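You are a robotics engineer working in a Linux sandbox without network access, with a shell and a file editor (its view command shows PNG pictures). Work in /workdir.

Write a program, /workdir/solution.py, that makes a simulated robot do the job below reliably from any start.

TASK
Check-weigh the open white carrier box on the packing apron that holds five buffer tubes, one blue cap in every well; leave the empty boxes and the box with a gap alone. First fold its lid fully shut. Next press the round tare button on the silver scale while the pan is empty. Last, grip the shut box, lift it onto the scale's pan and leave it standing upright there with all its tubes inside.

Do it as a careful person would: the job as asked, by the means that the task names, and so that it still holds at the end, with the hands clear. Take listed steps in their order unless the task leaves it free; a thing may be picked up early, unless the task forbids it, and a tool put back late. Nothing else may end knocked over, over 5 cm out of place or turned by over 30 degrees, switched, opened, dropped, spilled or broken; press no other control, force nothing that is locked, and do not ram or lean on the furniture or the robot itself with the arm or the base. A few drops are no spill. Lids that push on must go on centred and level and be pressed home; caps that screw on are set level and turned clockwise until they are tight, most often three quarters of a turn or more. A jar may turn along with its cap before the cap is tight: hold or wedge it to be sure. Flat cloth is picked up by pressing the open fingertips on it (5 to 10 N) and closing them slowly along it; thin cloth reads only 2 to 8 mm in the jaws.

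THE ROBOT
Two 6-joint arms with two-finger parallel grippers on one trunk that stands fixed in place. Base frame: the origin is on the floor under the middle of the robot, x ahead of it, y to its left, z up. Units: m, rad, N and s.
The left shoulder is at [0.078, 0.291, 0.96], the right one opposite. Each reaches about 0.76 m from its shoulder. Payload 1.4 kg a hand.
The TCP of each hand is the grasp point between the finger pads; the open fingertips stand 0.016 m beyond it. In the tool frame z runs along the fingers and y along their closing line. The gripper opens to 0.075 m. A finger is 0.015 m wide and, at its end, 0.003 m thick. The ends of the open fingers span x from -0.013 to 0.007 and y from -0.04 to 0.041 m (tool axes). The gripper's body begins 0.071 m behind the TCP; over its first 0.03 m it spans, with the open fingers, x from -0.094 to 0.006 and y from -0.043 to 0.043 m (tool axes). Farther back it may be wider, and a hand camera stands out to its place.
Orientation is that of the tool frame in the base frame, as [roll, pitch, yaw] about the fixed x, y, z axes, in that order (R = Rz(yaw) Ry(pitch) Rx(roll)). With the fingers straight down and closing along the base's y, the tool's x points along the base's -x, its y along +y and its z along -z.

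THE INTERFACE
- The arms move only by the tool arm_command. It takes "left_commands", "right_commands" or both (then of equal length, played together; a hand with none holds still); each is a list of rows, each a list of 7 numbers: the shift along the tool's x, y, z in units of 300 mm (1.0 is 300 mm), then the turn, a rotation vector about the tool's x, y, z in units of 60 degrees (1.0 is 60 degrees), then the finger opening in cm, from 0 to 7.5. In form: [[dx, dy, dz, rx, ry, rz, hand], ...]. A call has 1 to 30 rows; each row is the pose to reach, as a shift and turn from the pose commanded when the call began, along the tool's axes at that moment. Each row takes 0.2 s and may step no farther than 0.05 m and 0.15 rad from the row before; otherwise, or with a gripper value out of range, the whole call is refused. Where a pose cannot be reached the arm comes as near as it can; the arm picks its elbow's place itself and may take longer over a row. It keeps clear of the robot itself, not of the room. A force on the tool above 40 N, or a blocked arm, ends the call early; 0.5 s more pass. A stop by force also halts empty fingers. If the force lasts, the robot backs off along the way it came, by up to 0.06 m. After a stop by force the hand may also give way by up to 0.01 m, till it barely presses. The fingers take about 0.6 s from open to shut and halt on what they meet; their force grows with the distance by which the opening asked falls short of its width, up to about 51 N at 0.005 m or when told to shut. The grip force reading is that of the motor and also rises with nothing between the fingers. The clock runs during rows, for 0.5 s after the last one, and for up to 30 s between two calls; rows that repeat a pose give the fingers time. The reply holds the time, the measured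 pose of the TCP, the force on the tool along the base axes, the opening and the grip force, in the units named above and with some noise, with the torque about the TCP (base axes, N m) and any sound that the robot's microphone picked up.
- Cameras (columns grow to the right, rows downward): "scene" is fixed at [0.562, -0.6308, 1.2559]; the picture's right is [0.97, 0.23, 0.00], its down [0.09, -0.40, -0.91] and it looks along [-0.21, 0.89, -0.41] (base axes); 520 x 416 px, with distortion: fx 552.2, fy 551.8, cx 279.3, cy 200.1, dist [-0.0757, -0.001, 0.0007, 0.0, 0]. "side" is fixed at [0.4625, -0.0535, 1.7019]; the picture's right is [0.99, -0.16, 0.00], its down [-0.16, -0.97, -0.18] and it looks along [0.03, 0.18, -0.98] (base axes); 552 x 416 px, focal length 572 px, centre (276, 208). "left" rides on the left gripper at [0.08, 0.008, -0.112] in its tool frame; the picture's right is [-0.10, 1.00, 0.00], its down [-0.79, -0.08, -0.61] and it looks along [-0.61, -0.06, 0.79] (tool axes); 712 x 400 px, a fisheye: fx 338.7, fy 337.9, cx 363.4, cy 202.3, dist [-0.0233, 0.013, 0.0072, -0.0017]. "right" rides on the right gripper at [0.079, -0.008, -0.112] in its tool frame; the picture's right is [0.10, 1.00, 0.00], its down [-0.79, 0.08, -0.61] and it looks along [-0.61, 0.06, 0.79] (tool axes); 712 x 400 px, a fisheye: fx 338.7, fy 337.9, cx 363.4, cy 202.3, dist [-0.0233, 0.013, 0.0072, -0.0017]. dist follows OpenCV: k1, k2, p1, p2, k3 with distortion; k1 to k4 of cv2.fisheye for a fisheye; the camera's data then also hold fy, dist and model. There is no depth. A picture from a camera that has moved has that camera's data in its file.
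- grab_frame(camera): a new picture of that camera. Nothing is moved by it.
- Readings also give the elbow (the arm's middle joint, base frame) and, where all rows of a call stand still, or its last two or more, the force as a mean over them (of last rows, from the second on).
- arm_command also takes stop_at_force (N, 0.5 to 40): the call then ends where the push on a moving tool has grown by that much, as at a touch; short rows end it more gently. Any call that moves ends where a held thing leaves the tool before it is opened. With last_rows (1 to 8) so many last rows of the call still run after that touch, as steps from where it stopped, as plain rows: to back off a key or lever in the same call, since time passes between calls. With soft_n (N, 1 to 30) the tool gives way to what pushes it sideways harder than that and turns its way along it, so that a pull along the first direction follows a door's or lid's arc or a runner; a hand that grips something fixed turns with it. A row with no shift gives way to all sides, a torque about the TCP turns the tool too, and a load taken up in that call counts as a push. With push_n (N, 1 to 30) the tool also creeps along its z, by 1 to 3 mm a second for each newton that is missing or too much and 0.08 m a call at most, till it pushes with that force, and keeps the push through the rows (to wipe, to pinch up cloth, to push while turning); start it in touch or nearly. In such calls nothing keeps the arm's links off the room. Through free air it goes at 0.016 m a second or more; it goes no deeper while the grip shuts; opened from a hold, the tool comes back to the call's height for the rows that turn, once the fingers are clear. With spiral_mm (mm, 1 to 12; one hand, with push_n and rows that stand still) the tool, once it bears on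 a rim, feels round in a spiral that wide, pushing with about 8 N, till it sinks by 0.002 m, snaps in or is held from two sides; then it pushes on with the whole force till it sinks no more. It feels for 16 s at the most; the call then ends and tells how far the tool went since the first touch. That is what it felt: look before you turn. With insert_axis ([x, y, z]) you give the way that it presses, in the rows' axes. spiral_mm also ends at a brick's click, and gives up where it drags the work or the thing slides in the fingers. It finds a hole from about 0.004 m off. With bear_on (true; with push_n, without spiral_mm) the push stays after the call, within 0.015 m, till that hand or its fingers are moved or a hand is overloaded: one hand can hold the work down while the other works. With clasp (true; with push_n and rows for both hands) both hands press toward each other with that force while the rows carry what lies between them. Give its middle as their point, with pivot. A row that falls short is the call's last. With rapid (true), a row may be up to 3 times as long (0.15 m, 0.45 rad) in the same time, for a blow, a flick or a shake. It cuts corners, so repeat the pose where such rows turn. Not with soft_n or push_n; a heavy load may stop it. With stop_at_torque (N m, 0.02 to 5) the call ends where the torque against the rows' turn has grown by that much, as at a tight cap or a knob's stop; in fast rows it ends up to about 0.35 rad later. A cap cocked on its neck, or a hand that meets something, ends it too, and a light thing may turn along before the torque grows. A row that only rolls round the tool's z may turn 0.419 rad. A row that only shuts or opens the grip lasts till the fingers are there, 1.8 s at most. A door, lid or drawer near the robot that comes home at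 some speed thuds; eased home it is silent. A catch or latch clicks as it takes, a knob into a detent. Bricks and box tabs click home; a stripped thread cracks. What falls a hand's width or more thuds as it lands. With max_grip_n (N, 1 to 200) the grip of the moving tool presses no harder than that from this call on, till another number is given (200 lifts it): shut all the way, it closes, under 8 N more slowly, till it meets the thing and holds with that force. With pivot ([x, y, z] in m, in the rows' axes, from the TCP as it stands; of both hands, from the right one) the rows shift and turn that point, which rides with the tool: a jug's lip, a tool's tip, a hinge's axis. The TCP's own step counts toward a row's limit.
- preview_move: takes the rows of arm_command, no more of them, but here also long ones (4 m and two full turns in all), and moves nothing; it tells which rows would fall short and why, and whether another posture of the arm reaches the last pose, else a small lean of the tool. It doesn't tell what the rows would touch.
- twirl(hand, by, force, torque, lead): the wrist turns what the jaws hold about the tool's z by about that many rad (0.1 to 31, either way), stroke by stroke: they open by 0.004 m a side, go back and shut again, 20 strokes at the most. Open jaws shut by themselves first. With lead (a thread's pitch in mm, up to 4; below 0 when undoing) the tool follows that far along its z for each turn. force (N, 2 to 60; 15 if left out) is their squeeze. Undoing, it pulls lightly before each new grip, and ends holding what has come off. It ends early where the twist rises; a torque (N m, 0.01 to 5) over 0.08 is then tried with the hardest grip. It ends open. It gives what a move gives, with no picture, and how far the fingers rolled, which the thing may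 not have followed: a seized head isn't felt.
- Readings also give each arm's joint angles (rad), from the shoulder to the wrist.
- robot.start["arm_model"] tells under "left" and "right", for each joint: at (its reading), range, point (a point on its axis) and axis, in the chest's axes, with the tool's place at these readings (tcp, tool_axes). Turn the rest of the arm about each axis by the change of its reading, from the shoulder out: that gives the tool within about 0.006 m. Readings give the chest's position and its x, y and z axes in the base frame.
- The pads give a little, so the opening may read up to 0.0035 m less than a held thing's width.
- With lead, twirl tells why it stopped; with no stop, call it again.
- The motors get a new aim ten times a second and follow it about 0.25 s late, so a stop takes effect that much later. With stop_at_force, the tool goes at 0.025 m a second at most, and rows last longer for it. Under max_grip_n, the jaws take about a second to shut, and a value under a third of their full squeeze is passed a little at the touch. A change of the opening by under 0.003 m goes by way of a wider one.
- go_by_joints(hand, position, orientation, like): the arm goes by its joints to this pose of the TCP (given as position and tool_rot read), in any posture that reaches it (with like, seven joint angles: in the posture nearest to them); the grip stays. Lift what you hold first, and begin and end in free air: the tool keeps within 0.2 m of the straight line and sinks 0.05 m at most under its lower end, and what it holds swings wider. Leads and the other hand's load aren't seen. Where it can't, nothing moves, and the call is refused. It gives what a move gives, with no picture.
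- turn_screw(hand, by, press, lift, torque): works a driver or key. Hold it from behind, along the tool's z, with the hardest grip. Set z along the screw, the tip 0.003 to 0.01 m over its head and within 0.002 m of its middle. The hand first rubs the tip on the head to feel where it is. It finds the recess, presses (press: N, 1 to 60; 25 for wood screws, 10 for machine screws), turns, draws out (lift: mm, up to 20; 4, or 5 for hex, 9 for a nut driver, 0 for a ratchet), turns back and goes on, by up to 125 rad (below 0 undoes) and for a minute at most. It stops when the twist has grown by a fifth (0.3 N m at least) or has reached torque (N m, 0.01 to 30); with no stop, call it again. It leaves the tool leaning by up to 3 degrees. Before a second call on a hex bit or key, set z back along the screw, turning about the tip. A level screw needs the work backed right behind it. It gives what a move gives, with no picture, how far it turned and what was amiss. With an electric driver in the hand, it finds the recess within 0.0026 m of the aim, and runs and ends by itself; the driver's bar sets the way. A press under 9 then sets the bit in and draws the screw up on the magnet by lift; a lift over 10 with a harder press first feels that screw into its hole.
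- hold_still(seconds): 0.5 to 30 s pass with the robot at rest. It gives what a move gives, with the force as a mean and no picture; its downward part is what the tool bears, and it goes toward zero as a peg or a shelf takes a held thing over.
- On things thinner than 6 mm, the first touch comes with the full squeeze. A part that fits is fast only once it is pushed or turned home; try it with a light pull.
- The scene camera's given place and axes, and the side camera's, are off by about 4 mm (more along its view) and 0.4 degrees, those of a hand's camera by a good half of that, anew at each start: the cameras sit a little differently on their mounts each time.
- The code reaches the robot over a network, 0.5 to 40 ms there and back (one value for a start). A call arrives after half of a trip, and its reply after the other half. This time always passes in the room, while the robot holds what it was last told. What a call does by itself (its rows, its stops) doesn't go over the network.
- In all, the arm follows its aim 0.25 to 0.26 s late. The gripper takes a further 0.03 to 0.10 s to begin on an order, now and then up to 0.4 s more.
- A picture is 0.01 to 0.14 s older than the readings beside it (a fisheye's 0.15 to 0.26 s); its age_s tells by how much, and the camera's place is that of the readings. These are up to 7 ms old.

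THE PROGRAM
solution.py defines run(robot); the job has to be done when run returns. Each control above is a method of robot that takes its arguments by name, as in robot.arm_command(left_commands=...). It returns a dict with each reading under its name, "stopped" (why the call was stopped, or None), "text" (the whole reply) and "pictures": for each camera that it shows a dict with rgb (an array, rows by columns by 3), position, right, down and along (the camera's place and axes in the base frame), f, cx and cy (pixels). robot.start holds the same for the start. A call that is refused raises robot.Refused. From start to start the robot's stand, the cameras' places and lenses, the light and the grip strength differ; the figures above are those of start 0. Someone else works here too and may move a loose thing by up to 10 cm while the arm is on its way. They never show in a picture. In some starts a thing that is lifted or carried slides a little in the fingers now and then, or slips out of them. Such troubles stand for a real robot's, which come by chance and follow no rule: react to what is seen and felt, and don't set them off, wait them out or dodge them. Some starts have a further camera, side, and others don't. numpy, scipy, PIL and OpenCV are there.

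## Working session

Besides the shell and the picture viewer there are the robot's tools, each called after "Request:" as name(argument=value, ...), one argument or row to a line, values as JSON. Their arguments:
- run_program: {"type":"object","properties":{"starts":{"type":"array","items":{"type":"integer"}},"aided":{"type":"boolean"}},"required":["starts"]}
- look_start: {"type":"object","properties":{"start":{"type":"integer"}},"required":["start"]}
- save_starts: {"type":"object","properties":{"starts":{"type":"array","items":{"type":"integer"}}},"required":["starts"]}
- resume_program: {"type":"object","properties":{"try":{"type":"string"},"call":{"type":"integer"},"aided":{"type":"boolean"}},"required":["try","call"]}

Start 0 reads:
t: 0.0
left_position: [0.2996, 0.1488, 1.0279]
left_tool_rot: [3.14, 0.009, 3.139]
left_force: [0.1, -0.2, 0.1]
left_wrist_torque: [-0.02, -0.03, 0.02]
left_opening: 0.0749
left_finger_force: 0.1
left_joint angles: [0.492, 0.201, 0.0, 1.412, 1.524, 1.576, 0.49]
left_elbow: [0.124, 0.2659, 1.219]
right_position: [0.2604, -0.0789, 1.0271]
right_tool_rot: [3.133, -0.002, -3.14]
right_force: [0.5, -0.5, -0.3]
right_wrist_torque: [0.01, 0.02, 0.01]
right_opening: 0.0749
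right_finger_force: 0.0
right_joint angles: [0.733, 0.236, 0.0, 1.374, 1.529, 1.564, 0.73]
right_elbow: [0.1201, -0.2462, 1.217]
chest position: [0.0001, -0.0001, 0.9601]
chest axes: [[1.0, -0.0002, 0.0], [0.0002, 1.0, 0.0], [0.0, 0.0, 1.0]]
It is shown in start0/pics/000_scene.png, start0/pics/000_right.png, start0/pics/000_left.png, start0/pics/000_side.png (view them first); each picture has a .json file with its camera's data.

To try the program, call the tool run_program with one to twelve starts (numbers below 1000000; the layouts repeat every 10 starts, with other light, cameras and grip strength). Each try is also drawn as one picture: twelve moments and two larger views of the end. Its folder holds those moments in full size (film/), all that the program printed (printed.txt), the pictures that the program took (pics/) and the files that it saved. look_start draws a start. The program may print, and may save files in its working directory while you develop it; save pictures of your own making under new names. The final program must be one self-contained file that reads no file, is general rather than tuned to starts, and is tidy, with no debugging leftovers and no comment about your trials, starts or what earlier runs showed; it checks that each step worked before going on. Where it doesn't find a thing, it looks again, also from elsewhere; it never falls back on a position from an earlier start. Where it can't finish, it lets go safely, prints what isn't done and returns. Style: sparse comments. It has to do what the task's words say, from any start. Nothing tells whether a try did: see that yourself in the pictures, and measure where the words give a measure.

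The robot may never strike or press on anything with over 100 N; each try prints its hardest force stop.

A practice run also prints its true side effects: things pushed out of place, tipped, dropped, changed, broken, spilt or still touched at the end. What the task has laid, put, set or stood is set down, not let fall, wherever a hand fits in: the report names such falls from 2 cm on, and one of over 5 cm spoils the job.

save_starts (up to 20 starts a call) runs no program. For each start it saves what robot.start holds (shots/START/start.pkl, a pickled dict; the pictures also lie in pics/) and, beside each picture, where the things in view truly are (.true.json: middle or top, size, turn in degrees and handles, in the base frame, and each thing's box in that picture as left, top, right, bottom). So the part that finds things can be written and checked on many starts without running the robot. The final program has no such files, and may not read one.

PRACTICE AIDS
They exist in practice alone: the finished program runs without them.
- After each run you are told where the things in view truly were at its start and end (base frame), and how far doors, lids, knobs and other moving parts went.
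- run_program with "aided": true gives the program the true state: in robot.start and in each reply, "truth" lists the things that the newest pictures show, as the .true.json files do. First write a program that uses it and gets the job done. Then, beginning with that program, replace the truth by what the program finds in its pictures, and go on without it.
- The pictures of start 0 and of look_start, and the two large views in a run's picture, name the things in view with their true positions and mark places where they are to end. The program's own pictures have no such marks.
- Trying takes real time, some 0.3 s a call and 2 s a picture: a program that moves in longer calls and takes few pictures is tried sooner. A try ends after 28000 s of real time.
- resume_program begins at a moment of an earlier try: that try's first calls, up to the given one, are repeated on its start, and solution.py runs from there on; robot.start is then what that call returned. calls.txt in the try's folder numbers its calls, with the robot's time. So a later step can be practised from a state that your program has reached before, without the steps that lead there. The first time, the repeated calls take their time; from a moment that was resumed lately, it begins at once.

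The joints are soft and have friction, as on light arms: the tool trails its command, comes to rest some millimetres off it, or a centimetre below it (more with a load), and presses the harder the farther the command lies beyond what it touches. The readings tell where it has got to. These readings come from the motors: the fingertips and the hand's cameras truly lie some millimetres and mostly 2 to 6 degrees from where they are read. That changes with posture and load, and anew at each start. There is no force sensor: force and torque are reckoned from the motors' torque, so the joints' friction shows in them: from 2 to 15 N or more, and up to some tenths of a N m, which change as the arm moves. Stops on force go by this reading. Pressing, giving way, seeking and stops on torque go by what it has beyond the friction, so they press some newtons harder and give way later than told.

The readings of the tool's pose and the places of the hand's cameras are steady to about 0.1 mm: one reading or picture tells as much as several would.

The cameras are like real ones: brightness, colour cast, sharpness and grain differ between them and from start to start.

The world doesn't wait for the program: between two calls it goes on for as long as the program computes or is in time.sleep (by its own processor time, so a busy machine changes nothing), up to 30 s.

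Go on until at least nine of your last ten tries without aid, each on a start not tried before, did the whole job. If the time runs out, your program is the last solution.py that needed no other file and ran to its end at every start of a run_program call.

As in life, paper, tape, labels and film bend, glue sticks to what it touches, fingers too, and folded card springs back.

```bash
cd /workdir; ls -laR . | head -50; for f in start0/pics/*.json; do echo $f; cat $f; echo; done; nproc; free -g; python3 -V; pip list 2>/dev/null
```

```text
.:
total 16
drwxr-xr-x  4 agent agent 4096 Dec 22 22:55 .
drwxr-xr-x 22 root  root  4096 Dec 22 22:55 ..
drwxr-xr-x  2 agent agent 4096 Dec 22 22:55 pics
drwxr-xr-x  3 agent agent 4096 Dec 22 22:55 start0

./pics:
total 8
drwxr-xr-x 2 agent agent 4096 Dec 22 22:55 .
drwxr-xr-x 4 agent agent 4096 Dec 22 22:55 ..

./start0:
total 12
drwxr-xr-x 3 agent agent 4096 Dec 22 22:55 .
drwxr-xr-x 4 agent agent 4096 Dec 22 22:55 ..
drwxr-xr-x 2 agent agent 4096 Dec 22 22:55 pics

./start0/pics:
total 1364
drwxr-xr-x 2 agent agent   4096 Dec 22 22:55 .
drwxr-xr-x 3 agent agent   4096 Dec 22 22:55 ..
-rw-r--r-- 1 agent agent    273 Jan  1  1970 000_left.json
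-rw-r--r-- 1 agent agent 410386 Jan  1  1970 000_left.png
-rw-r--r-- 1 agent agent    273 Jan  1  1970 000_right.json
-rw-r--r-- 1 agent agent 330496 Jan  1  1970 000_right.png
-rw-r--r-- 1 agent agent    271 Jan  1  1970 000_scene.json
-rw-r--r-- 1 agent agent 308001 Jan  1  1970 000_scene.png
-rw-r--r-- 1 agent agent    195 Jan  1  1970 000_side.json
-rw-r--r-- 1 agent agent 312281 Jan  1  1970 000_side.png
start0/pics/000_left.json
{"position": [0.2196, 0.1565, 1.1397], "right": [0.1027, 0.9947, 0.003], "down": [0.7817, -0.0826, 0.6182], "along": [0.6152, -0.0611, -0.786], "f": 338.7, "cx": 363.4, "cy": 202.3, "fy": 337.9, "dist": [-0.0233, 0.013, 0.0072, -0.0017], "model": "fisheye", "age_s": 0.173}
start0/pics/000_right.json
{"position": [0.18, -0.0878, 1.1389], "right": [-0.0975, 0.9952, 0.0082], "down": [0.7882, 0.0722, 0.6112], "along": [0.6077, 0.0661, -0.7915], "f": 338.7, "cx": 363.4, "cy": 202.3, "fy": 337.9, "dist": [-0.0233, 0.013, 0.0072, -0.0017], "model": "fisheye", "age_s": 0.198}
start0/pics/000_scene.json
{"position": [0.562, -0.6308, 1.2559], "right": [0.9741, 0.2261, 0.0], "down": [0.093, -0.4009, -0.9114], "along": [-0.2061, 0.8878, -0.4115], "f": 552.2, "cx": 279.3, "cy": 200.1, "fy": 551.8, "dist": [-0.0757, -0.001, 0.0007, 0.0, 0], "model": "radial", "age_s": 0.051}
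start0/pics/000_side.json
{"position": [0.4625, -0.0535, 1.7019], "right": [0.9873, -0.1588, 0.0], "down": [-0.1562, -0.9708, -0.1823], "along": [0.029, 0.18, -0.9832], "f": 571.5, "cx": 276.0, "cy": 208.0, "age_s": 0.05}
2
               total        used        free      shared  buff/cache   available
Mem:               3           0           3           0           0           3
Swap:              0           0           0
Python 3.13.15
```

View /workdir/start0/pics/000_scene.png

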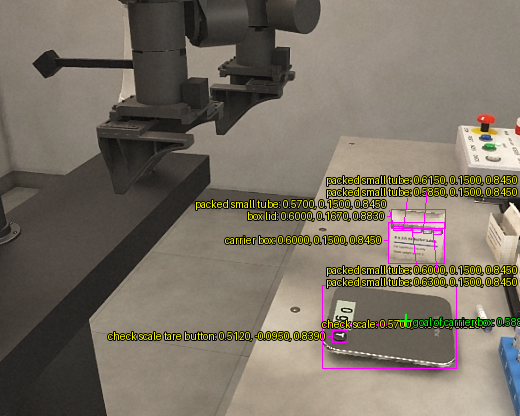

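View /workdir/start0/pics/000_right.png

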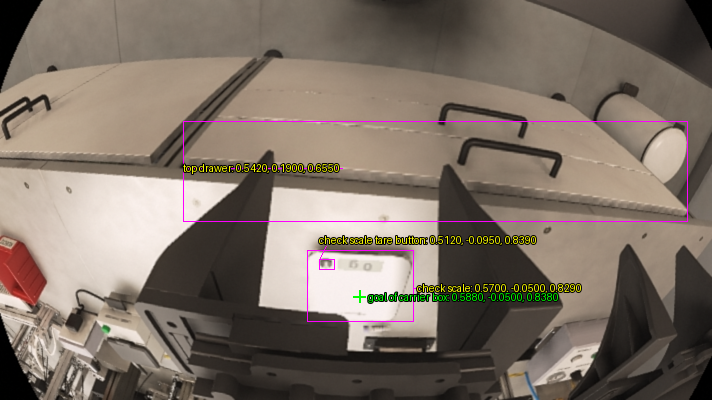

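View /workdir/start0/pics/000_left.png

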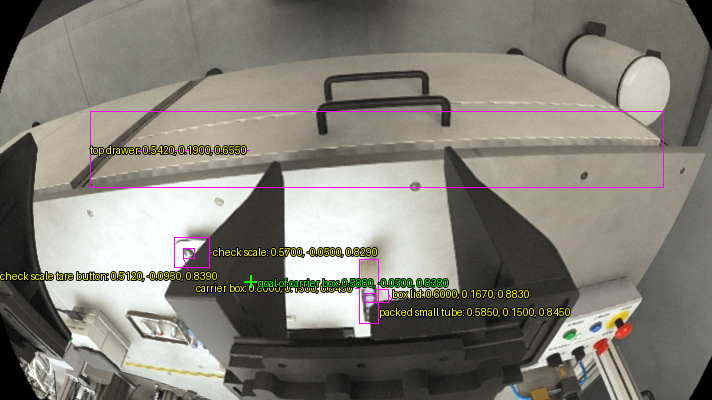

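View /workdir/start0/pics/000_side.png

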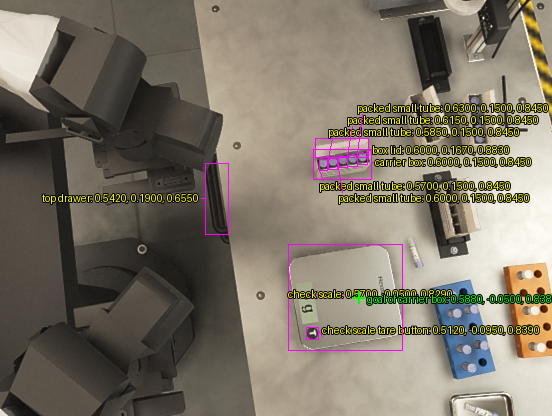

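Request:
save_starts(
  starts=[0,1,2,3,4,5,6,7,8,9,10,11,12,13,14,15,16,17,18,19],
)

```text
shots/0: start.pkl, pics/000_scene.true.json, pics/000_right.true.json, pics/000_left.true.json, pics/000_side.true.json
shots/1: start.pkl, pics/000_scene.true.json, pics/000_right.true.json, pics/000_left.true.json, pics/000_side.true.json
shots/2: start.pkl, pics/000_scene.true.json, pics/000_right.true.json, pics/000_left.true.json, pics/000_side.true.json
shots/3: start.pkl, pics/000_scene.true.json, pics/000_right.true.json, pics/000_left.true.json, pics/000_side.true.json
shots/4: start.pkl, pics/000_scene.true.json, pics/000_right.true.json, pics/000_left.true.json, pics/000_side.true.json
shots/5: start.pkl, pics/000_scene.true.json, pics/000_right.true.json, pics/000_left.true.json, pics/000_side.true.json
shots/6: start.pkl, pics/000_scene.true.json, pics/000_right.true.json, pics/000_left.true.json, pics/000_side.true.json
shots/7: start.pkl, pics/000_scene.true.json, pics/000_right.true.json, pics/000_left.true.json, pics/000_side.true.json
shots/8: start.pkl, pics/000_scene.true.json, pics/000_right.true.json, pics/000_left.true.json, pics/000_side.true.json
shots/9: start.pkl, pics/000_scene.true.json, pics/000_right.true.json, pics/000_left.true.json, pics/000_side.true.json
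shots/10: start.pkl, pics/000_scene.true.json, pics/000_right.true.json, pics/000_left.true.json, pics/000_side.true.json
shots/11: start.pkl, pics/000_scene.true.json, pics/000_right.true.json, pics/000_left.true.json, pics/000_side.true.json
shots/12: start.pkl, pics/000_scene.true.json, pics/000_right.true.json, pics/000_left.true.json, pics/000_side.true.json
shots/13: start.pkl, pics/000_scene.true.json, pics/000_right.true.json, pics/000_left.true.json, pics/000_side.true.json
shots/14: start.pkl, pics/000_scene.true.json, pics/000_right.true.json, pics/000_left.true.json, pics/000_side.true.json
shots/15: start.pkl, pics/000_scene.true.json, pics/000_right.true.json, pics/000_left.true.json, pics/000_side.true.json
shots/16: start.pkl, pics/000_scene.true.json, pics/000_right.true.json, pics/000_left.true.json, pics/000_side.true.json
shots/17: start.pkl, pics/000_scene.true.json, pics/000_right.true.json, pics/000_left.true.json, pics/000_side.true.json
shots/18: start.pkl, pics/000_scene.true.json, pics/000_right.true.json, pics/000_left.true.json, pics/000_side.true.json
shots/19: start.pkl, pics/000_scene.true.json, pics/000_right.true.json, pics/000_left.true.json, pics/000_side.true.json
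```

```bash
cd /workdir; ls shots/0 shots/0/pics; python3 -c "
import pickle,numpy as np
s=pickle.load(open('shots/0/start.pkl','rb'))
for k,v in s.items():
    if k=='pictures':
        for c,p in v.items(): print(c,{a:(b.shape if hasattr(b,'shape') and b.ndim>1 else b) for a,b in p.items()})
    else: print(k,repr(v))
"; cat shots/0/pics/000_side.true.json; python3 -c "import cv2,scipy,numpy;print(cv2.__version__,scipy.__version__,numpy.__version__)"
```

```text
shots/0:
pics
start.pkl

shots/0/pics:
000_left.json
000_left.png
000_left.true.json
000_right.json
000_right.png
000_right.true.json
000_scene.json
000_scene.png
000_scene.true.json
000_side.json
000_side.png
000_side.true.json
stopped None
text 't: 0.0\nleft_position: [0.2996, 0.1488, 1.0279]\nleft_tool_rot: [3.14, 0.009, 3.139]\nleft_force: [0.1, -0.2, 0.1]\nleft_wrist_torque: [-0.02, -0.03, 0.02]\nleft_opening: 0.0749\nleft_finger_force: 0.1\nleft_joint angles: [0.492, 0.201, 0.0, 1.412, 1.524, 1.576, 0.49]\nleft_elbow: [0.124, 0.2659, 1.219]\nright_position: [0.2604, -0.0789, 1.0271]\nright_tool_rot: [3.133, -0.002, -3.14]\nright_force: [0.5, -0.5, -0.3]\nright_wrist_torque: [0.01, 0.02, 0.01]\nright_opening: 0.0749\nright_finger_force: 0.0\nright_joint angles: [0.733, 0.236, 0.0, 1.374, 1.529, 1.564, 0.73]\nright_elbow: [0.1201, -0.2462, 1.217]\nchest position: [0.0001, -0.0001, 0.9601]\nchest axes: [[1.0, -0.0002, 0.0], [0.0002, 1.0, 0.0], [0.0, 0.0, 1.0]]'
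t 0.0
left_position [0.2996, 0.1488, 1.0279]
left_tool_rot [3.14, 0.009, 3.139]
left_force [0.1, -0.2, 0.1]
left_wrist_torque [-0.02, -0.03, 0.02]
left_opening 0.0749
left_finger_force 0.1
left_joint angles [0.492, 0.201, 0.0, 1.412, 1.524, 1.576, 0.49]
left_elbow [0.124, 0.2659, 1.219]
right_position [0.2604, -0.0789, 1.0271]
right_tool_rot [3.133, -0.002, -3.14]
right_force [0.5, -0.5, -0.3]
right_wrist_torque [0.01, 0.02, 0.01]
right_opening 0.0749
right_finger_force 0.0
right_joint angles [0.733, 0.236, 0.0, 1.374, 1.529, 1.564, 0.73]
right_elbow [0.1201, -0.2462, 1.217]
chest position [0.0001, -0.0001, 0.9601]
chest axes [[1.0, -0.0002, 0.0], [0.0002, 1.0, 0.0], [0.0, 0.0, 1.0]]
scene {'position': array([ 0.562 , -0.6308,  1.2559]), 'right': array([0.9741, 0.2261, 0.    ]), 'down': array([ 0.093 , -0.4009, -0.9114]), 'along': array([-0.2061,  0.8878, -0.4115]), 'f': 552.2, 'cx': 279.3, 'cy': 200.1, 'fy': 551.8, 'dist': array([-0.0757, -0.001 ,  0.0007,  0.    ,  0.    ]), 'model': 'radial', 'age_s': 0.051, 'rgb': (416, 520, 3)}
right {'position': array([ 0.18  , -0.0878,  1.1389]), 'right': array([-0.0975,  0.9952,  0.0082]), 'down': array([0.7882, 0.0722, 0.6112]), 'along': array([ 0.6077,  0.0661, -0.7915]), 'f': 338.7, 'cx': 363.4, 'cy': 202.3, 'fy': 337.9, 'dist': array([-0.0233,  0.013 ,  0.0072, -0.0017]), 'model': 'fisheye', 'age_s': 0.198, 'rgb': (400, 712, 3)}
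left {'position': array([0.2196, 0.1565, 1.1397]), 'right': array([0.1027, 0.9947, 0.003 ]), 'down': array([ 0.7817, -0.0826,  0.6182]), 'along': array([ 0.6152, -0.0611, -0.786 ]), 'f': 338.7, 'cx': 363.4, 'cy': 202.3, 'fy': 337.9, 'dist': array([-0.0233,  0.013 ,  0.0072, -0.0017]), 'model': 'fisheye', 'age_s': 0.173, 'rgb': (400, 712, 3)}
side {'position': array([ 0.4625, -0.0535,  1.7019]), 'right': array([ 0.9873, -0.1588,  0.    ]), 'down': array([-0.1562, -0.9708, -0.1823]), 'along': array([ 0.029 ,  0.18  , -0.9832]), 'f': 571.5, 'cx': 276.0, 'cy': 208.0, 'age_s': 0.05, 'rgb': (416, 552, 3)}
arm_model {'left': {'at': [0.49288, 0.20036, 0.0, 1.41197, 1.52315, 1.57656, 0.48991], 'range': [[-2.58309, 3.01942], [-1.53589, 2.05949], [0.0, 0.0], [0.03491, 3.05433], [-1.53589, 1.53589], [0.03491, 3.10669], [-2.05949, 2.05949]], 'point': [[0.06, 0.3, -0.0409], [0.0776, 0.2905, 0.0], [0.0776, 0.2905, 0.0], [0.1239, 0.2656, 0.2587], [0.3417, 0.1486, 0.3085], [0.3769, 0.1297, 0.2347], [0.3424, 0.1485, 0.1992]], 'axis': [[0.0, 0.0, -1.0], [0.4732, 0.8809, 0.0], [0.0, 0.0, 0.0], [0.4732, 0.8809, 0.0], [0.4732, 0.8809, 0.0], [0.8809, -0.4732, 0.006], [-0.008, -0.0022, 1.0]], 'slides': [False, False, False, False, False, False, False], 'tcp': [0.2995, 0.1489, 0.0678], 'tool_axes': [[-1.0, 0.0031, -0.008], [0.0031, 1.0, 0.0022], [0.008, 0.0022, -1.0]]}, 'right': {'at': [0.73269, 0.23475, 0.0, 1.37445, 1.52838, 1.56364, 0.73025], 'range': [[-2.58309, 3.01942], [-1.53589, 2.05949], [0.0, 0.0], [0.03491, 3.05433], [-1.53589, 1.53589], [0.03491, 3.10669], [-2.05949, 2.05949]], 'point': [[0.06, -0.3, -0.0409], [0.0749, -0.2866, 0.0], [0.0749, -0.2866, 0.0], [0.1205, -0.2455, 0.2568], [0.3042, -0.0802, 0.3073], [0.3338, -0.0536, 0.2335], [0.3044, -0.0798, 0.198]], 'axis': [[0.0, 0.0,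 1.0], [-0.6689, 0.7434, 0.0], [0.0, 0.0, 0.0], [-0.6689, 0.7434, 0.0], [-0.6689, 0.7434, 0.0], [-0.7434, -0.6689, -0.004], [-0.0018, 0.008, -1.0]], 'slides': [False, False, False, False, False, False, False], 'tcp': [0.2601, -0.0788, 0.0671], 'tool_axes': [[-1.0, -0.0025, 0.0018], [-0.0025, 1.0, 0.008], [-0.0018, 0.008, -1.0]]}}
{"time_s": 0.0, "things": [{"name": "box lid", "centre": [0.6, 0.167, 0.883], "handles": [[0.6, 0.172, 0.89]], "moves": "turns", "axis": [-1.0, 0.0, 0.0], "pivot": [0.6, 0.161, 0.871], "now": 120.0, "shut_open": [0.0, 115.0], "box": [315, 138, 368, 157]}, {"name": "check scale tare button", "centre": [0.512, -0.095, 0.839], "handles": [[0.512, -0.095, 0.841]], "moves": "slides", "axis": [0.0, 0.0, -1.0], "now": -0.0, "shut_open": [0.0, 0.002], "box": [306, 327, 318, 339]}, {"name": "carrier box", "centre": [0.6, 0.15, 0.845], "size": [0.08, 0.022, 0.051], "yaw": 0.0, "tilt": 0, "foot_top_z": [0.82, 0.871], "box": [313, 149, 371, 179]}, {"name": "check scale pan", "top": [0.588, -0.05, 0.838], "size": [0.116, 0.075], "yaw": -90.0}, {"name": "packed small tube", "centre": [0.57, 0.15, 0.845], "size": [0.013, 0.013, 0.047], "yaw": 0.0, "tilt": 0, "foot_top_z": [0.822, 0.869], "box": [319, 159, 327, 170]}, {"name": "packed small tube", "centre": [0.585, 0.15, 0.845], "size": [0.013, 0.013, 0.047], "yaw": 37.0, "tilt": 0, "foot_top_z": [0.822, 0.869], "box": [328, 158, 337, 169]}, {"name": "packed small tube", "centre": [0.6, 0.15, 0.845], "size": [0.013, 0.013, 0.047], "yaw": 74.0, "tilt": 0, "foot_top_z": [0.822, 0.869], "box": [338, 156, 347, 167]}, {"name": "packed small tube", "centre": [0.615, 0.15, 0.845], "size": [0.013, 0.013, 0.047], "yaw": 111.0, "tilt": 0, "foot_top_z": [0.822, 0.869], "box": [347, 155, 357, 166]}, {"name": "check scale",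 "centre": [0.57, -0.05, 0.829], "size": [0.14, 0.155, 0.018], "yaw": -90.0, "tilt": 0, "foot_top_z": [0.82, 0.838], "box": [288, 244, 402, 350]}, {"name": "packed small tube", "centre": [0.63, 0.15, 0.845], "size": [0.013, 0.013, 0.047], "yaw": 148.0, "tilt": 0, "foot_top_z": [0.822, 0.869], "box": [357, 153, 367, 164]}, {"name": "top drawer", "centre": [0.542, 0.19, 0.655], "handles": [[0.384, 0.19, 0.695]], "moves": "slides", "axis": [-1.0, 0.0, 0.0], "now": 0.0, "shut_open": [0.0, 0.34], "box": [205, 163, 228, 234]}]}4.12.0 1.16.1 2.3.5
```

```bash
cd /workdir; mkdir -p dev; cat > dev/summ.py <<'E'
import pickle,json,numpy as np,cv2,sys,os
for i in range(20):
    s=pickle.load(open(f'shots/{i}/start.pkl','rb'))
    th={}
    for c in s['pictures']:
        for t in json.load(open(f'shots/{i}/pics/000_{c}.true.json'))['things']:
            th.setdefault(t['name'],t)
    print(i,list(s['pictures']),s['left_position'],s['right_position'],s['chest position'])
    for c in ('scene','side'):
        if c in s['pictures']:
            p=s['pictures'][c]; print('   ',c,p['position'],p['along'],p['f'],p['rgb'].shape)
    for n,t in th.items():
        if n=='packed small tube': continue
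        print('     ',n,{k:v for k,v in t.items() if k in('centre','top','size','yaw','now','pivot','axis')})
E
python3 dev/summ.py
```

```text
0 ['scene', 'right', 'left', 'side'] [0.2996, 0.1488, 1.0279] [0.2604, -0.0789, 1.0271] [0.0001, -0.0001, 0.9601]
    scene [ 0.562  -0.6308  1.2559] [-0.2061  0.8878 -0.4115] 552.2 (416, 520, 3)
    side [ 0.4625 -0.0535  1.7019] [ 0.029   0.18   -0.9832] 571.5 (416, 552, 3)
      box lid {'centre': [0.6, 0.167, 0.883], 'axis': [-1.0, 0.0, 0.0], 'pivot': [0.6, 0.161, 0.871], 'now': 120.0}
      check scale tare button {'centre': [0.512, -0.095, 0.839], 'axis': [0.0, 0.0, -1.0], 'now': -0.0}
      carrier box {'centre': [0.6, 0.15, 0.845], 'size': [0.08, 0.022, 0.051], 'yaw': 0.0}
      check scale pan {'top': [0.588, -0.05, 0.838], 'size': [0.116, 0.075], 'yaw': -90.0}
      check scale {'centre': [0.57, -0.05, 0.829], 'size': [0.14, 0.155, 0.018], 'yaw': -90.0}
      top drawer {'centre': [0.542, 0.19, 0.655], 'axis': [-1.0, 0.0, 0.0], 'now': 0.0}
1 ['scene', 'right', 'left', 'side'] [0.2681, 0.4526, 1.0275] [0.2553, -0.0987, 1.0269] [0.0, 0.0001, 0.96]
    scene [ 0.8036 -0.5898  1.2281] [-0.5591  0.7191 -0.4127] 523.8 (416, 520, 3)
    side [0.5128 0.2197 1.8344] [-0.116  -0.3042 -0.9455] 571.5 (416, 552, 3)
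      box lid {'centre': [0.55, 0.067, 0.883], 'axis': [-1.0, 0.0, 0.0], 'pivot': [0.55, 0.061, 0.871], 'now': 120.0}
      check scale tare button {'centre': [0.462, -0.195, 0.839], 'axis': [0.0, 0.0, -1.0], 'now': -0.0}
      carrier box {'centre': [0.55, 0.05, 0.845], 'size': [0.08, 0.022, 0.051], 'yaw': 0.0}
      check scale pan {'top': [0.538, -0.15, 0.838], 'size': [0.116, 0.075], 'yaw': -90.0}
      check scale {'centre': [0.52, -0.15, 0.829], 'size': [0.14, 0.155, 0.018], 'yaw': -90.0}
      loose small tube {'centre': [0.64, -0.102, 0.826], 'size': [0.013, 0.013, 0.047], 'yaw': 1.0}
2 ['scene', 'right', 'left', 'side'] [0.2949, 0.157, 1.0275] [0.2606, -0.0761, 1.0262] [-0.0, -0.0001, 0.96]
    scene [ 1.1668 -0.6625  1.3627] [-0.7024  0.5906 -0.3972] 552.2 (416, 520, 3)
    side [ 0.5465 -0.2281  1.6663] [-0.1998  0.2688 -0.9422] 549.1 (416, 552, 3)
      box lid {'centre': [0.55, 0.117, 0.883], 'axis': [-1.0, 0.0, 0.0], 'pivot': [0.55, 0.111, 0.871], 'now': 120.0}
      check scale tare button {'centre': [0.462, -0.145, 0.839], 'axis': [0.0, 0.0, -1.0], 'now': -0.0}
      carrier box {'centre': [0.55, 0.1, 0.845], 'size': [0.08, 0.022, 0.051], 'yaw': 0.0}
      check scale pan {'top': [0.538, -0.1, 0.838], 'size': [0.116, 0.075], 'yaw': -90.0}
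      check scale {'centre': [0.52, -0.1, 0.829], 'size': [0.14, 0.155, 0.018], 'yaw': -90.0}
      top drawer {'centre': [0.492, 0.14, 0.655], 'axis': [-1.0, 0.0, 0.0], 'now': 0.0}
      loose small tube {'centre': [0.64, -0.052, 0.826], 'size': [0.013, 0.013, 0.047], 'yaw': 1.0}
3 ['scene', 'right', 'left', 'side'] [0.2729, 0.1937, 1.0268] [0.258, -0.0918, 1.0269] [-0.0001, -0.0002, 0.9599]
    scene [0.8407 0.6364 1.1031] [-0.559  -0.8103 -0.1759] 552.2 (416, 520, 3)
    side [ 0.4275 -0.2372  1.6597] [-0.0042  0.399  -0.9169] 571.5 (416, 552, 3)
      box lid {'centre': [0.6, 0.167, 0.883], 'axis': [-1.0, 0.0, 0.0], 'pivot': [0.6, 0.161, 0.871], 'now': 120.0}
      check scale tare button {'centre': [0.512, -0.095, 0.839], 'axis': [0.0, 0.0, -1.0], 'now': -0.0}
      carrier box {'centre': [0.6, 0.15, 0.845], 'size': [0.08, 0.022, 0.051], 'yaw': 0.0}
      check scale pan {'top': [0.588, -0.05, 0.838], 'size': [0.116, 0.075], 'yaw': -90.0}
      check scale {'centre': [0.57, -0.05, 0.829], 'size': [0.14, 0.155, 0.018], 'yaw': -90.0}
4 ['scene', 'right', 'left', 'side'] [0.2458, 0.1157, 1.0275] [0.2923, -0.1597, 1.0272] [0.0, 0.0, 0.9602]
    scene [ 0.1168 -0.6549  1.2759] [ 0.4075  0.822  -0.3977] 552.2 (416, 520, 3)
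    side [ 0.18   -0.1899  2.039 ] [ 0.1995  0.1485 -0.9686] 571.5 (416, 552, 3)
      box lid {'centre': [0.55, 0.067, 0.883], 'axis': [-1.0, 0.0, 0.0], 'pivot': [0.55, 0.061, 0.871], 'now': 120.0}
      check scale tare button {'centre': [0.462, -0.195, 0.839], 'axis': [0.0, 0.0, -1.0], 'now': -0.0}
      carrier box {'centre': [0.55, 0.05, 0.845], 'size': [0.08, 0.022, 0.051], 'yaw': 0.0}
      check scale pan {'top': [0.538, -0.15, 0.838], 'size': [0.116, 0.075], 'yaw': -90.0}
      check scale {'centre': [0.52, -0.15, 0.829], 'size': [0.14, 0.155, 0.018], 'yaw': -90.0}
      loose small tube {'centre': [0.64, -0.102, 0.826], 'size': [0.013, 0.013, 0.047], 'yaw': 1.0}
      racked small tube {'centre': [0.669, -0.174, 0.846], 'size': [0.013, 0.013, 0.047], 'yaw': -147.0}
5 ['scene', 'right', 'left', 'side'] [0.2931, 0.1596, 1.0277] [0.2552, -0.0947, 1.0277] [0.0, -0.0, 0.9601]
    scene [ 0.9688 -0.418   1.1748] [-0.7642  0.5543 -0.3298] 550.5 (416, 520, 3)
    side [ 0.6265 -0.1801  1.6596] [-0.284   0.2108 -0.9354] 547.0 (416, 552, 3)
      box lid {'centre': [0.55, 0.117, 0.883], 'axis': [-1.0, 0.0, 0.0], 'pivot': [0.55, 0.111, 0.871], 'now': 120.0}
      check scale tare button {'centre': [0.462, -0.145, 0.839], 'axis': [0.0, 0.0, -1.0], 'now': -0.0}
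      carrier box {'centre': [0.55, 0.1, 0.845], 'size': [0.08, 0.022, 0.051], 'yaw': 0.0}
      check scale pan {'top': [0.538, -0.1, 0.838], 'size': [0.116, 0.075], 'yaw': -90.0}
      check scale {'centre': [0.52, -0.1, 0.829], 'size': [0.14, 0.155, 0.018], 'yaw': -90.0}
      top drawer {'centre': [0.492, 0.14, 0.655], 'axis': [-1.0, 0.0, 0.0], 'now': 0.0}
      loose small tube {'centre': [0.64, -0.052, 0.826], 'size': [0.013, 0.013, 0.047], 'yaw': 1.0}
6 ['scene', 'right', 'left', 'side'] [0.2767, 0.1821, 1.0266] [0.2627, -0.0753, 1.0262] [0.0001, -0.0, 0.96]
    scene [ 1.0035 -0.3952  1.1638] [-0.735   0.6018 -0.3125] 551.7 (416, 520, 3)
    side [ 0.6087 -0.2663  2.0025] [-0.1569  0.2626 -0.9521] 571.5 (416, 552, 3)
      box lid {'centre': [0.6, 0.167, 0.883], 'axis': [-1.0, 0.0, 0.0], 'pivot': [0.6, 0.161, 0.871], 'now': 120.0}
      check scale tare button {'centre': [0.512, -0.095, 0.839], 'axis': [0.0, 0.0, -1.0], 'now': -0.0}
      carrier box {'centre': [0.6, 0.15, 0.845], 'size': [0.08, 0.022, 0.051], 'yaw': 0.0}
      check scale pan {'top': [0.588, -0.05, 0.838], 'size': [0.116, 0.075], 'yaw': -90.0}
      check scale {'centre': [0.57, -0.05, 0.829], 'size': [0.14, 0.155, 0.018], 'yaw': -90.0}
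7 ['scene', 'right', 'left', 'side'] [0.2639, 0.0906, 1.0283] [0.2476, -0.118, 1.0266] [-0.0, 0.0001, 0.9602]
    scene [ 0.0704 -0.6518  1.234 ] [ 0.4811  0.8075 -0.3412] 552.2 (416, 520, 3)
    side [ 0.3843 -0.1246  1.7141] [ 0.0791  0.1604 -0.9839] 571.5 (416, 552, 3)
      box lid {'centre': [0.55, 0.067, 0.883], 'axis': [-1.0, 0.0, 0.0], 'pivot': [0.55, 0.061, 0.871], 'now': 120.0}
      check scale tare button {'centre': [0.462, -0.195, 0.839], 'axis': [0.0, 0.0, -1.0], 'now': -0.0}
      carrier box {'centre': [0.55, 0.05, 0.845], 'size': [0.08, 0.022, 0.051], 'yaw': 0.0}
      check scale pan {'top': [0.538, -0.15, 0.838], 'size': [0.116, 0.075], 'yaw': -90.0}
      check scale {'centre': [0.52, -0.15, 0.829], 'size': [0.14, 0.155, 0.018], 'yaw': -90.0}
      top drawer {'centre': [0.492, 0.09, 0.655], 'axis': [-1.0, 0.0, 0.0], 'now': 0.0}
      loose small tube {'centre': [0.64, -0.102, 0.826], 'size': [0.013, 0.013, 0.047], 'yaw': 1.0}
8 ['scene', 'right', 'left', 'side'] [0.2533, 0.4713, 1.0253] [0.2587, -0.0832, 1.0275] [0.0, -0.0001, 0.96]
    scene [ 0.9952 -0.3645  1.2701] [-0.7577  0.466  -0.4568] 552.2 (416, 520, 3)
    side [0.3073 0.2442 1.8149] [ 0.1134 -0.3331 -0.936 ] 571.5 (416, 552, 3)
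      box lid {'centre': [0.55, 0.117, 0.883], 'axis': [-1.0, 0.0, 0.0], 'pivot': [0.55, 0.111, 0.871], 'now': 120.0}
      check scale tare button {'centre': [0.462, -0.145, 0.839], 'axis': [0.0, 0.0, -1.0], 'now': -0.0}
      carrier box {'centre': [0.55, 0.1, 0.845], 'size': [0.08, 0.022, 0.051], 'yaw': 0.0}
      check scale pan {'top': [0.538, -0.1, 0.838], 'size': [0.116, 0.075], 'yaw': -90.0}
      check scale {'centre': [0.52, -0.1, 0.829], 'size': [0.14, 0.155, 0.018], 'yaw': -90.0}
      loose small tube {'centre': [0.64, -0.052, 0.826], 'size': [0.013, 0.013, 0.047], 'yaw': 1.0}
9 ['scene', 'right', 'left', 'side'] [0.246, 0.1158, 1.0272] [0.2479, -0.1128, 1.0278] [-0.0, -0.0001, 0.96]
    scene [ 0.032  -0.6466  1.1844] [ 0.5186  0.8084 -0.2784] 552.2 (416, 520, 3)
    side [ 0.1746 -0.1528  1.6755] [ 0.4029  0.2188 -0.8887] 571.5 (416, 552, 3)
      box lid {'centre': [0.55, 0.067, 0.883], 'axis': [-1.0, 0.0, 0.0], 'pivot': [0.55, 0.061, 0.871], 'now': 120.0}
      check scale tare button {'centre': [0.462, -0.195, 0.839], 'axis': [0.0, 0.0, -1.0], 'now': -0.0}
      carrier box {'centre': [0.55, 0.05, 0.845], 'size': [0.08, 0.022, 0.051], 'yaw': 0.0}
      check scale pan {'top': [0.538, -0.15, 0.838], 'size': [0.116, 0.075], 'yaw': -90.0}
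      check scale {'centre': [0.52, -0.15, 0.829], 'size': [0.14, 0.155, 0.018], 'yaw': -90.0}
      loose small tube {'centre': [0.64, -0.102, 0.826], 'size': [0.013, 0.013, 0.047], 'yaw': 1.0}
      top drawer {'centre': [0.492, 0.09, 0.655], 'axis': [-1.0, 0.0, 0.0], 'now': 0.0}
10 ['scene', 'right', 'left', 'side'] [0.2369, 0.4851, 1.0257] [0.3974, -0.3009, 0.8848] [0.0, 0.0001, 0.9599]
    scene [ 1.039  -0.4915  1.2956] [-0.7106  0.5583 -0.4281] 552.2 (416, 520, 3)
    side [0.3836 0.0469 1.8752] [ 0.0527  0.1083 -0.9927] 421.7 (416, 552, 3)
      box lid {'centre': [0.6, 0.167, 0.883], 'axis': [-1.0, 0.0, 0.0], 'pivot': [0.6, 0.161, 0.871], 'now': 120.0}
      check scale tare button {'centre': [0.512, -0.095, 0.839], 'axis': [0.0, 0.0, -1.0], 'now': -0.0}
      carrier box {'centre': [0.6, 0.15, 0.845], 'size': [0.08, 0.022, 0.051], 'yaw': 0.0}
      check scale pan {'top': [0.588, -0.05, 0.838], 'size': [0.116, 0.075], 'yaw': -90.0}
      check scale {'centre': [0.57, -0.05, 0.829], 'size': [0.14, 0.155, 0.018], 'yaw': -90.0}
      red-capped old-lot tube {'centre': [0.73, -0.281, 0.83], 'size': [0.013, 0.013, 0.047], 'yaw': -101.0}
      steel tray {'centre': [0.735, -0.285, 0.828], 'size': [0.13, 0.09, 0.016], 'yaw': -95.0}
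      loose small tube {'centre': [0.735, -0.311, 0.83], 'size': [0.013, 0.013, 0.047], 'yaw': -78.0}
      racked small tube {'centre': [0.725, -0.178, 0.846], 'size': [0.013, 0.013, 0.047], 'yaw': -55.0}
      print button {'centre': [0.713, -0.515, 0.9], 'axis': [0.0, 0.0, -1.0], 'now': -0.0}
      tube rack {'centre': [0.735, -0.125, 0.831], 'size': [0.136, 0.058, 0.022], 'yaw': -87.0}
11 ['scene', 'right', 'left', 'side'] [0.2685, 0.4526, 1.0255] [0.2465, -0.1189, 1.0269] [-0.0, -0.0, 0.96]
    scene [ 1.0343 -0.3533  1.3088] [-0.7577  0.4254 -0.4949] 552.2 (416, 520, 3)
    side [0.3401 0.0021 1.835 ] [ 0.0692  0.1124 -0.9912] 571.5 (416, 552, 3)
      box lid {'centre': [0.55, 0.067, 0.883], 'axis': [-1.0, 0.0, 0.0], 'pivot': [0.55, 0.061, 0.871], 'now': 120.0}
      check scale tare button {'centre': [0.462, -0.195, 0.839], 'axis': [0.0, 0.0, -1.0], 'now': -0.0}
      carrier box {'centre': [0.55, 0.05, 0.845], 'size': [0.08, 0.022, 0.051], 'yaw': 0.0}
      check scale pan {'top': [0.538, -0.15, 0.838], 'size': [0.116, 0.075], 'yaw': -90.0}
      check scale {'centre': [0.52, -0.15, 0.829], 'size': [0.14, 0.155, 0.018], 'yaw': -90.0}
      loose small tube {'centre': [0.64, -0.102, 0.826], 'size': [0.013, 0.013, 0.047], 'yaw': 1.0}
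12 ['scene', 'right', 'left', 'side'] [0.2884, 0.168, 1.0273] [0.2998, -0.147, 1.027] [0.0001, -0.0, 0.96]
    scene [ 0.7838 -0.6074  1.1088] [-0.5465  0.8075 -0.222 ] 552.2 (416, 520, 3)
    side [ 0.6241 -0.0226  1.686 ] [-0.2722  0.0301 -0.9618] 571.5 (416, 552, 3)
      box lid {'centre': [0.55, 0.117, 0.883], 'axis': [-1.0, 0.0, 0.0], 'pivot': [0.55, 0.111, 0.871], 'now': 120.0}
      check scale tare button {'centre': [0.462, -0.145, 0.839], 'axis': [0.0, 0.0, -1.0], 'now': -0.0}
      carrier box {'centre': [0.55, 0.1, 0.845], 'size': [0.08, 0.022, 0.051], 'yaw': 0.0}
      check scale pan {'top': [0.538, -0.1, 0.838], 'size': [0.116, 0.075], 'yaw': -90.0}
      check scale {'centre': [0.52, -0.1, 0.829], 'size': [0.14, 0.155, 0.018], 'yaw': -90.0}
      loose small tube {'centre': [0.64, -0.052, 0.826], 'size': [0.013, 0.013, 0.047], 'yaw': 1.0}
      racked small tube {'centre': [0.669, -0.124, 0.846], 'size': [0.013, 0.013, 0.047], 'yaw': -147.0}
      top drawer {'centre': [0.492, 0.14, 0.655], 'axis': [-1.0, 0.0, 0.0], 'now': 0.0}
13 ['scene', 'right', 'left', 'side'] [0.2848, 0.1734, 1.0275] [0.2586, -0.09, 1.027] [-0.0, -0.0001, 0.9599]
    scene [ 0.8318 -0.5709  1.095 ] [-0.5309  0.8246 -0.1954] 552.2 (416, 520, 3)
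    side [ 0.2679 -0.0848  1.6769] [ 0.3284  0.268  -0.9057] 571.5 (416, 552, 3)
      box lid {'centre': [0.6, 0.167, 0.883], 'axis': [-1.0, 0.0, 0.0], 'pivot': [0.6, 0.161, 0.871], 'now': 120.0}
      check scale tare button {'centre': [0.512, -0.095, 0.839], 'axis': [0.0, 0.0, -1.0], 'now': -0.0}
      carrier box {'centre': [0.6, 0.15, 0.845], 'size': [0.08, 0.022, 0.051], 'yaw': 0.0}
      check scale pan {'top': [0.588, -0.05, 0.838], 'size': [0.116, 0.075], 'yaw': -90.0}
      check scale {'centre': [0.57, -0.05, 0.829], 'size': [0.14, 0.155, 0.018], 'yaw': -90.0}
14 ['scene', 'right', 'left', 'side'] [0.2577, 0.0885, 1.0281] [0.2509, -0.1092, 1.0271] [-0.0, -0.0001, 0.96]
    scene [ 0.0218 -0.619   1.2456] [ 0.5368  0.7672 -0.3511] 552.2 (416, 520, 3)
    side [ 0.2492 -0.3845  2.0021] [ 0.1553  0.3303 -0.931 ] 571.5 (416, 552, 3)
      box lid {'centre': [0.55, 0.067, 0.883], 'axis': [-1.0, 0.0, 0.0], 'pivot': [0.55, 0.061, 0.871], 'now': 120.0}
      check scale tare button {'centre': [0.462, -0.195, 0.839], 'axis': [0.0, 0.0, -1.0], 'now': -0.0}
      carrier box {'centre': [0.55, 0.05, 0.845], 'size': [0.08, 0.022, 0.051], 'yaw': 0.0}
      check scale pan {'top': [0.538, -0.15, 0.838], 'size': [0.116, 0.075], 'yaw': -90.0}
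      check scale {'centre': [0.52, -0.15, 0.829], 'size': [0.14, 0.155, 0.018], 'yaw': -90.0}
      loose small tube {'centre': [0.64, -0.102, 0.826], 'size': [0.013, 0.013, 0.047], 'yaw': 1.0}
      top drawer {'centre': [0.492, 0.09, 0.655], 'axis': [-1.0, 0.0, 0.0], 'now': 0.0}
15 ['scene', 'right', 'left', 'side'] [0.2523, 0.4707, 1.0255] [0.252, -0.1061, 1.0273] [0.0, -0.0001, 0.96]
    scene [ 1.4798 -0.1841  1.353 ] [-0.9025  0.2357 -0.3604] 552.2 (416, 520, 3)
    side [0.556  0.3007 1.7997] [-0.1735 -0.3719 -0.9119] 571.5 (416, 552, 3)
      box lid {'centre': [0.55, 0.117, 0.883], 'axis': [-1.0, 0.0, 0.0], 'pivot': [0.55, 0.111, 0.871], 'now': 120.0}
      check scale tare button {'centre': [0.462, -0.145, 0.839], 'axis': [0.0, 0.0, -1.0], 'now': -0.0}
      carrier box {'centre': [0.55, 0.1, 0.845], 'size': [0.08, 0.022, 0.051], 'yaw': 0.0}
      check scale pan {'top': [0.538, -0.1, 0.838], 'size': [0.116, 0.075], 'yaw': -90.0}
      check scale {'centre': [0.52, -0.1, 0.829], 'size': [0.14, 0.155, 0.018], 'yaw': -90.0}
      loose small tube {'centre': [0.64, -0.052, 0.826], 'size': [0.013, 0.013, 0.047], 'yaw': 1.0}
16 ['scene', 'right', 'left', 'side'] [0.2708, 0.1943, 1.0266] [0.2602, -0.0782, 1.027] [0.0, -0.0001, 0.9601]
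    scene [ 0.7266 -0.5734  1.264 ] [-0.4114  0.7971 -0.442 ] 541.0 (416, 520, 3)
    side [ 0.2228 -0.15    1.648 ] [ 0.3558  0.3589 -0.8629] 571.5 (416, 552, 3)
      box lid {'centre': [0.6, 0.167, 0.883], 'axis': [-1.0, 0.0, 0.0], 'pivot': [0.6, 0.161, 0.871], 'now': 120.0}
      check scale tare button {'centre': [0.512, -0.095, 0.839], 'axis': [0.0, 0.0, -1.0], 'now': -0.0}
      carrier box {'centre': [0.6, 0.15, 0.845], 'size': [0.08, 0.022, 0.051], 'yaw': 0.0}
      check scale pan {'top': [0.588, -0.05, 0.838], 'size': [0.116, 0.075], 'yaw': -90.0}
      check scale {'centre': [0.57, -0.05, 0.829], 'size': [0.14, 0.155, 0.018], 'yaw': -90.0}
17 ['scene', 'right', 'left', 'side'] [0.2667, 0.452, 1.0193] [0.2522, -0.1074, 1.0271] [-0.0, 0.0, 0.9601]
    scene [ 1.1446 -0.24    1.1627] [-0.8985  0.3372 -0.2812] 552.2 (416, 520, 3)
    side [0.1984 0.305  1.7886] [ 0.2382 -0.4396 -0.866 ] 571.5 (416, 552, 3)
      box lid {'centre': [0.55, 0.067, 0.883], 'axis': [-1.0, 0.0, 0.0], 'pivot': [0.55, 0.061, 0.871], 'now': 120.0}
      check scale tare button {'centre': [0.462, -0.195, 0.839], 'axis': [0.0, 0.0, -1.0], 'now': -0.0}
      carrier box {'centre': [0.55, 0.05, 0.845], 'size': [0.08, 0.022, 0.051], 'yaw': 0.0}
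      check scale pan {'top': [0.538, -0.15, 0.838], 'size': [0.116, 0.075], 'yaw': -90.0}
      check scale {'centre': [0.52, -0.15, 0.829], 'size': [0.14, 0.155, 0.018], 'yaw': -90.0}
      loose small tube {'centre': [0.64, -0.102, 0.826], 'size': [0.013, 0.013, 0.047], 'yaw': 1.0}
      index button {'centre': [0.696, 0.413, 0.895], 'axis': [0.0, 0.0, -1.0], 'now': -0.0}
      reset button {'centre': [0.696, 0.477, 0.895], 'axis': [0.0, 0.0, -1.0], 'now': -0.0}
18 ['scene', 'right', 'left', 'side'] [0.2529, 0.4712, 1.0253] [0.2606, -0.079, 1.0271] [-0.0002, -0.0, 0.9599]
    scene [ 1.1902 -0.0674  1.1546] [-0.9478  0.1915 -0.2549] 552.2 (416, 520, 3)
    side [0.3825 0.3512 1.8009] [ 0.0193 -0.4371 -0.8992] 571.5 (416, 552, 3)
      box lid {'centre': [0.55, 0.117, 0.883], 'axis': [-1.0, 0.0, 0.0], 'pivot': [0.55, 0.111, 0.871], 'now': 120.0}
      check scale tare button {'centre': [0.462, -0.145, 0.839], 'axis': [0.0, 0.0, -1.0], 'now': -0.0}
      carrier box {'centre': [0.55, 0.1, 0.845], 'size': [0.08, 0.022, 0.051], 'yaw': 0.0}
      check scale pan {'top': [0.538, -0.1, 0.838], 'size': [0.116, 0.075], 'yaw': -90.0}
      check scale {'centre': [0.52, -0.1, 0.829], 'size': [0.14, 0.155, 0.018], 'yaw': -90.0}
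      loose small tube {'centre': [0.64, -0.052, 0.826], 'size': [0.013, 0.013, 0.047], 'yaw': 1.0}
      racked small tube {'centre': [0.669, -0.124, 0.846], 'size': [0.013, 0.013, 0.047], 'yaw': -147.0}
19 ['scene', 'right', 'left', 'side'] [0.2678, 0.4532, 1.0251] [0.2955, -0.1528, 1.0271] [0.0001, 0.0001, 0.96]
    scene [1.2306 0.2831 1.1161] [-0.9623 -0.2203 -0.1595] 476.5 (416, 520, 3)
    side [0.3812 0.3845 1.8026] [ 0.0203 -0.5054 -0.8626] 571.5 (416, 552, 3)
      box lid {'centre': [0.55, 0.067, 0.883], 'axis': [-1.0, 0.0, 0.0], 'pivot': [0.55, 0.061, 0.871], 'now': 120.0}
      check scale tare button {'centre': [0.462, -0.195, 0.839], 'axis': [0.0, 0.0, -1.0], 'now': -0.0}
      carrier box {'centre': [0.55, 0.05, 0.845], 'size': [0.08, 0.022, 0.051], 'yaw': 0.0}
      check scale pan {'top': [0.538, -0.15, 0.838], 'size': [0.116, 0.075], 'yaw': -90.0}
      check scale {'centre': [0.52, -0.15, 0.829], 'size': [0.14, 0.155, 0.018], 'yaw': -90.0}
      loose small tube {'centre': [0.64, -0.102, 0.826], 'size': [0.013, 0.013, 0.047], 'yaw': 1.0}
      racked small tube {'centre': [0.669, -0.174, 0.846], 'size': [0.013, 0.013, 0.047], 'yaw': -147.0}
```

```bash
cd /workdir; cat > dev/mont.py <<'E'
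import pickle,numpy as np,cv2
for cam in('scene','side'):
  for part in (0,1):
    ims=[]
    for i in range(part*10,part*10+10):
        s=pickle.load(open(f'shots/{i}/start.pkl','rb'))
        im=s['pictures'][cam]['rgb'][:,:,::-1].copy()
        cv2.putText(im,str(i),(5,25),0,0.9,(0,255,255),2)
        ims.append(im)
    ims+= [np.zeros_like(ims[0])]*2
    cv2.imwrite(f'dev/m_{cam}_{part}.png',np.vstack([np.hstack(ims[r*4:r*4+4]) for r in range(3)]))
E
python3 dev/mont.py
```

```text
(no output)
```

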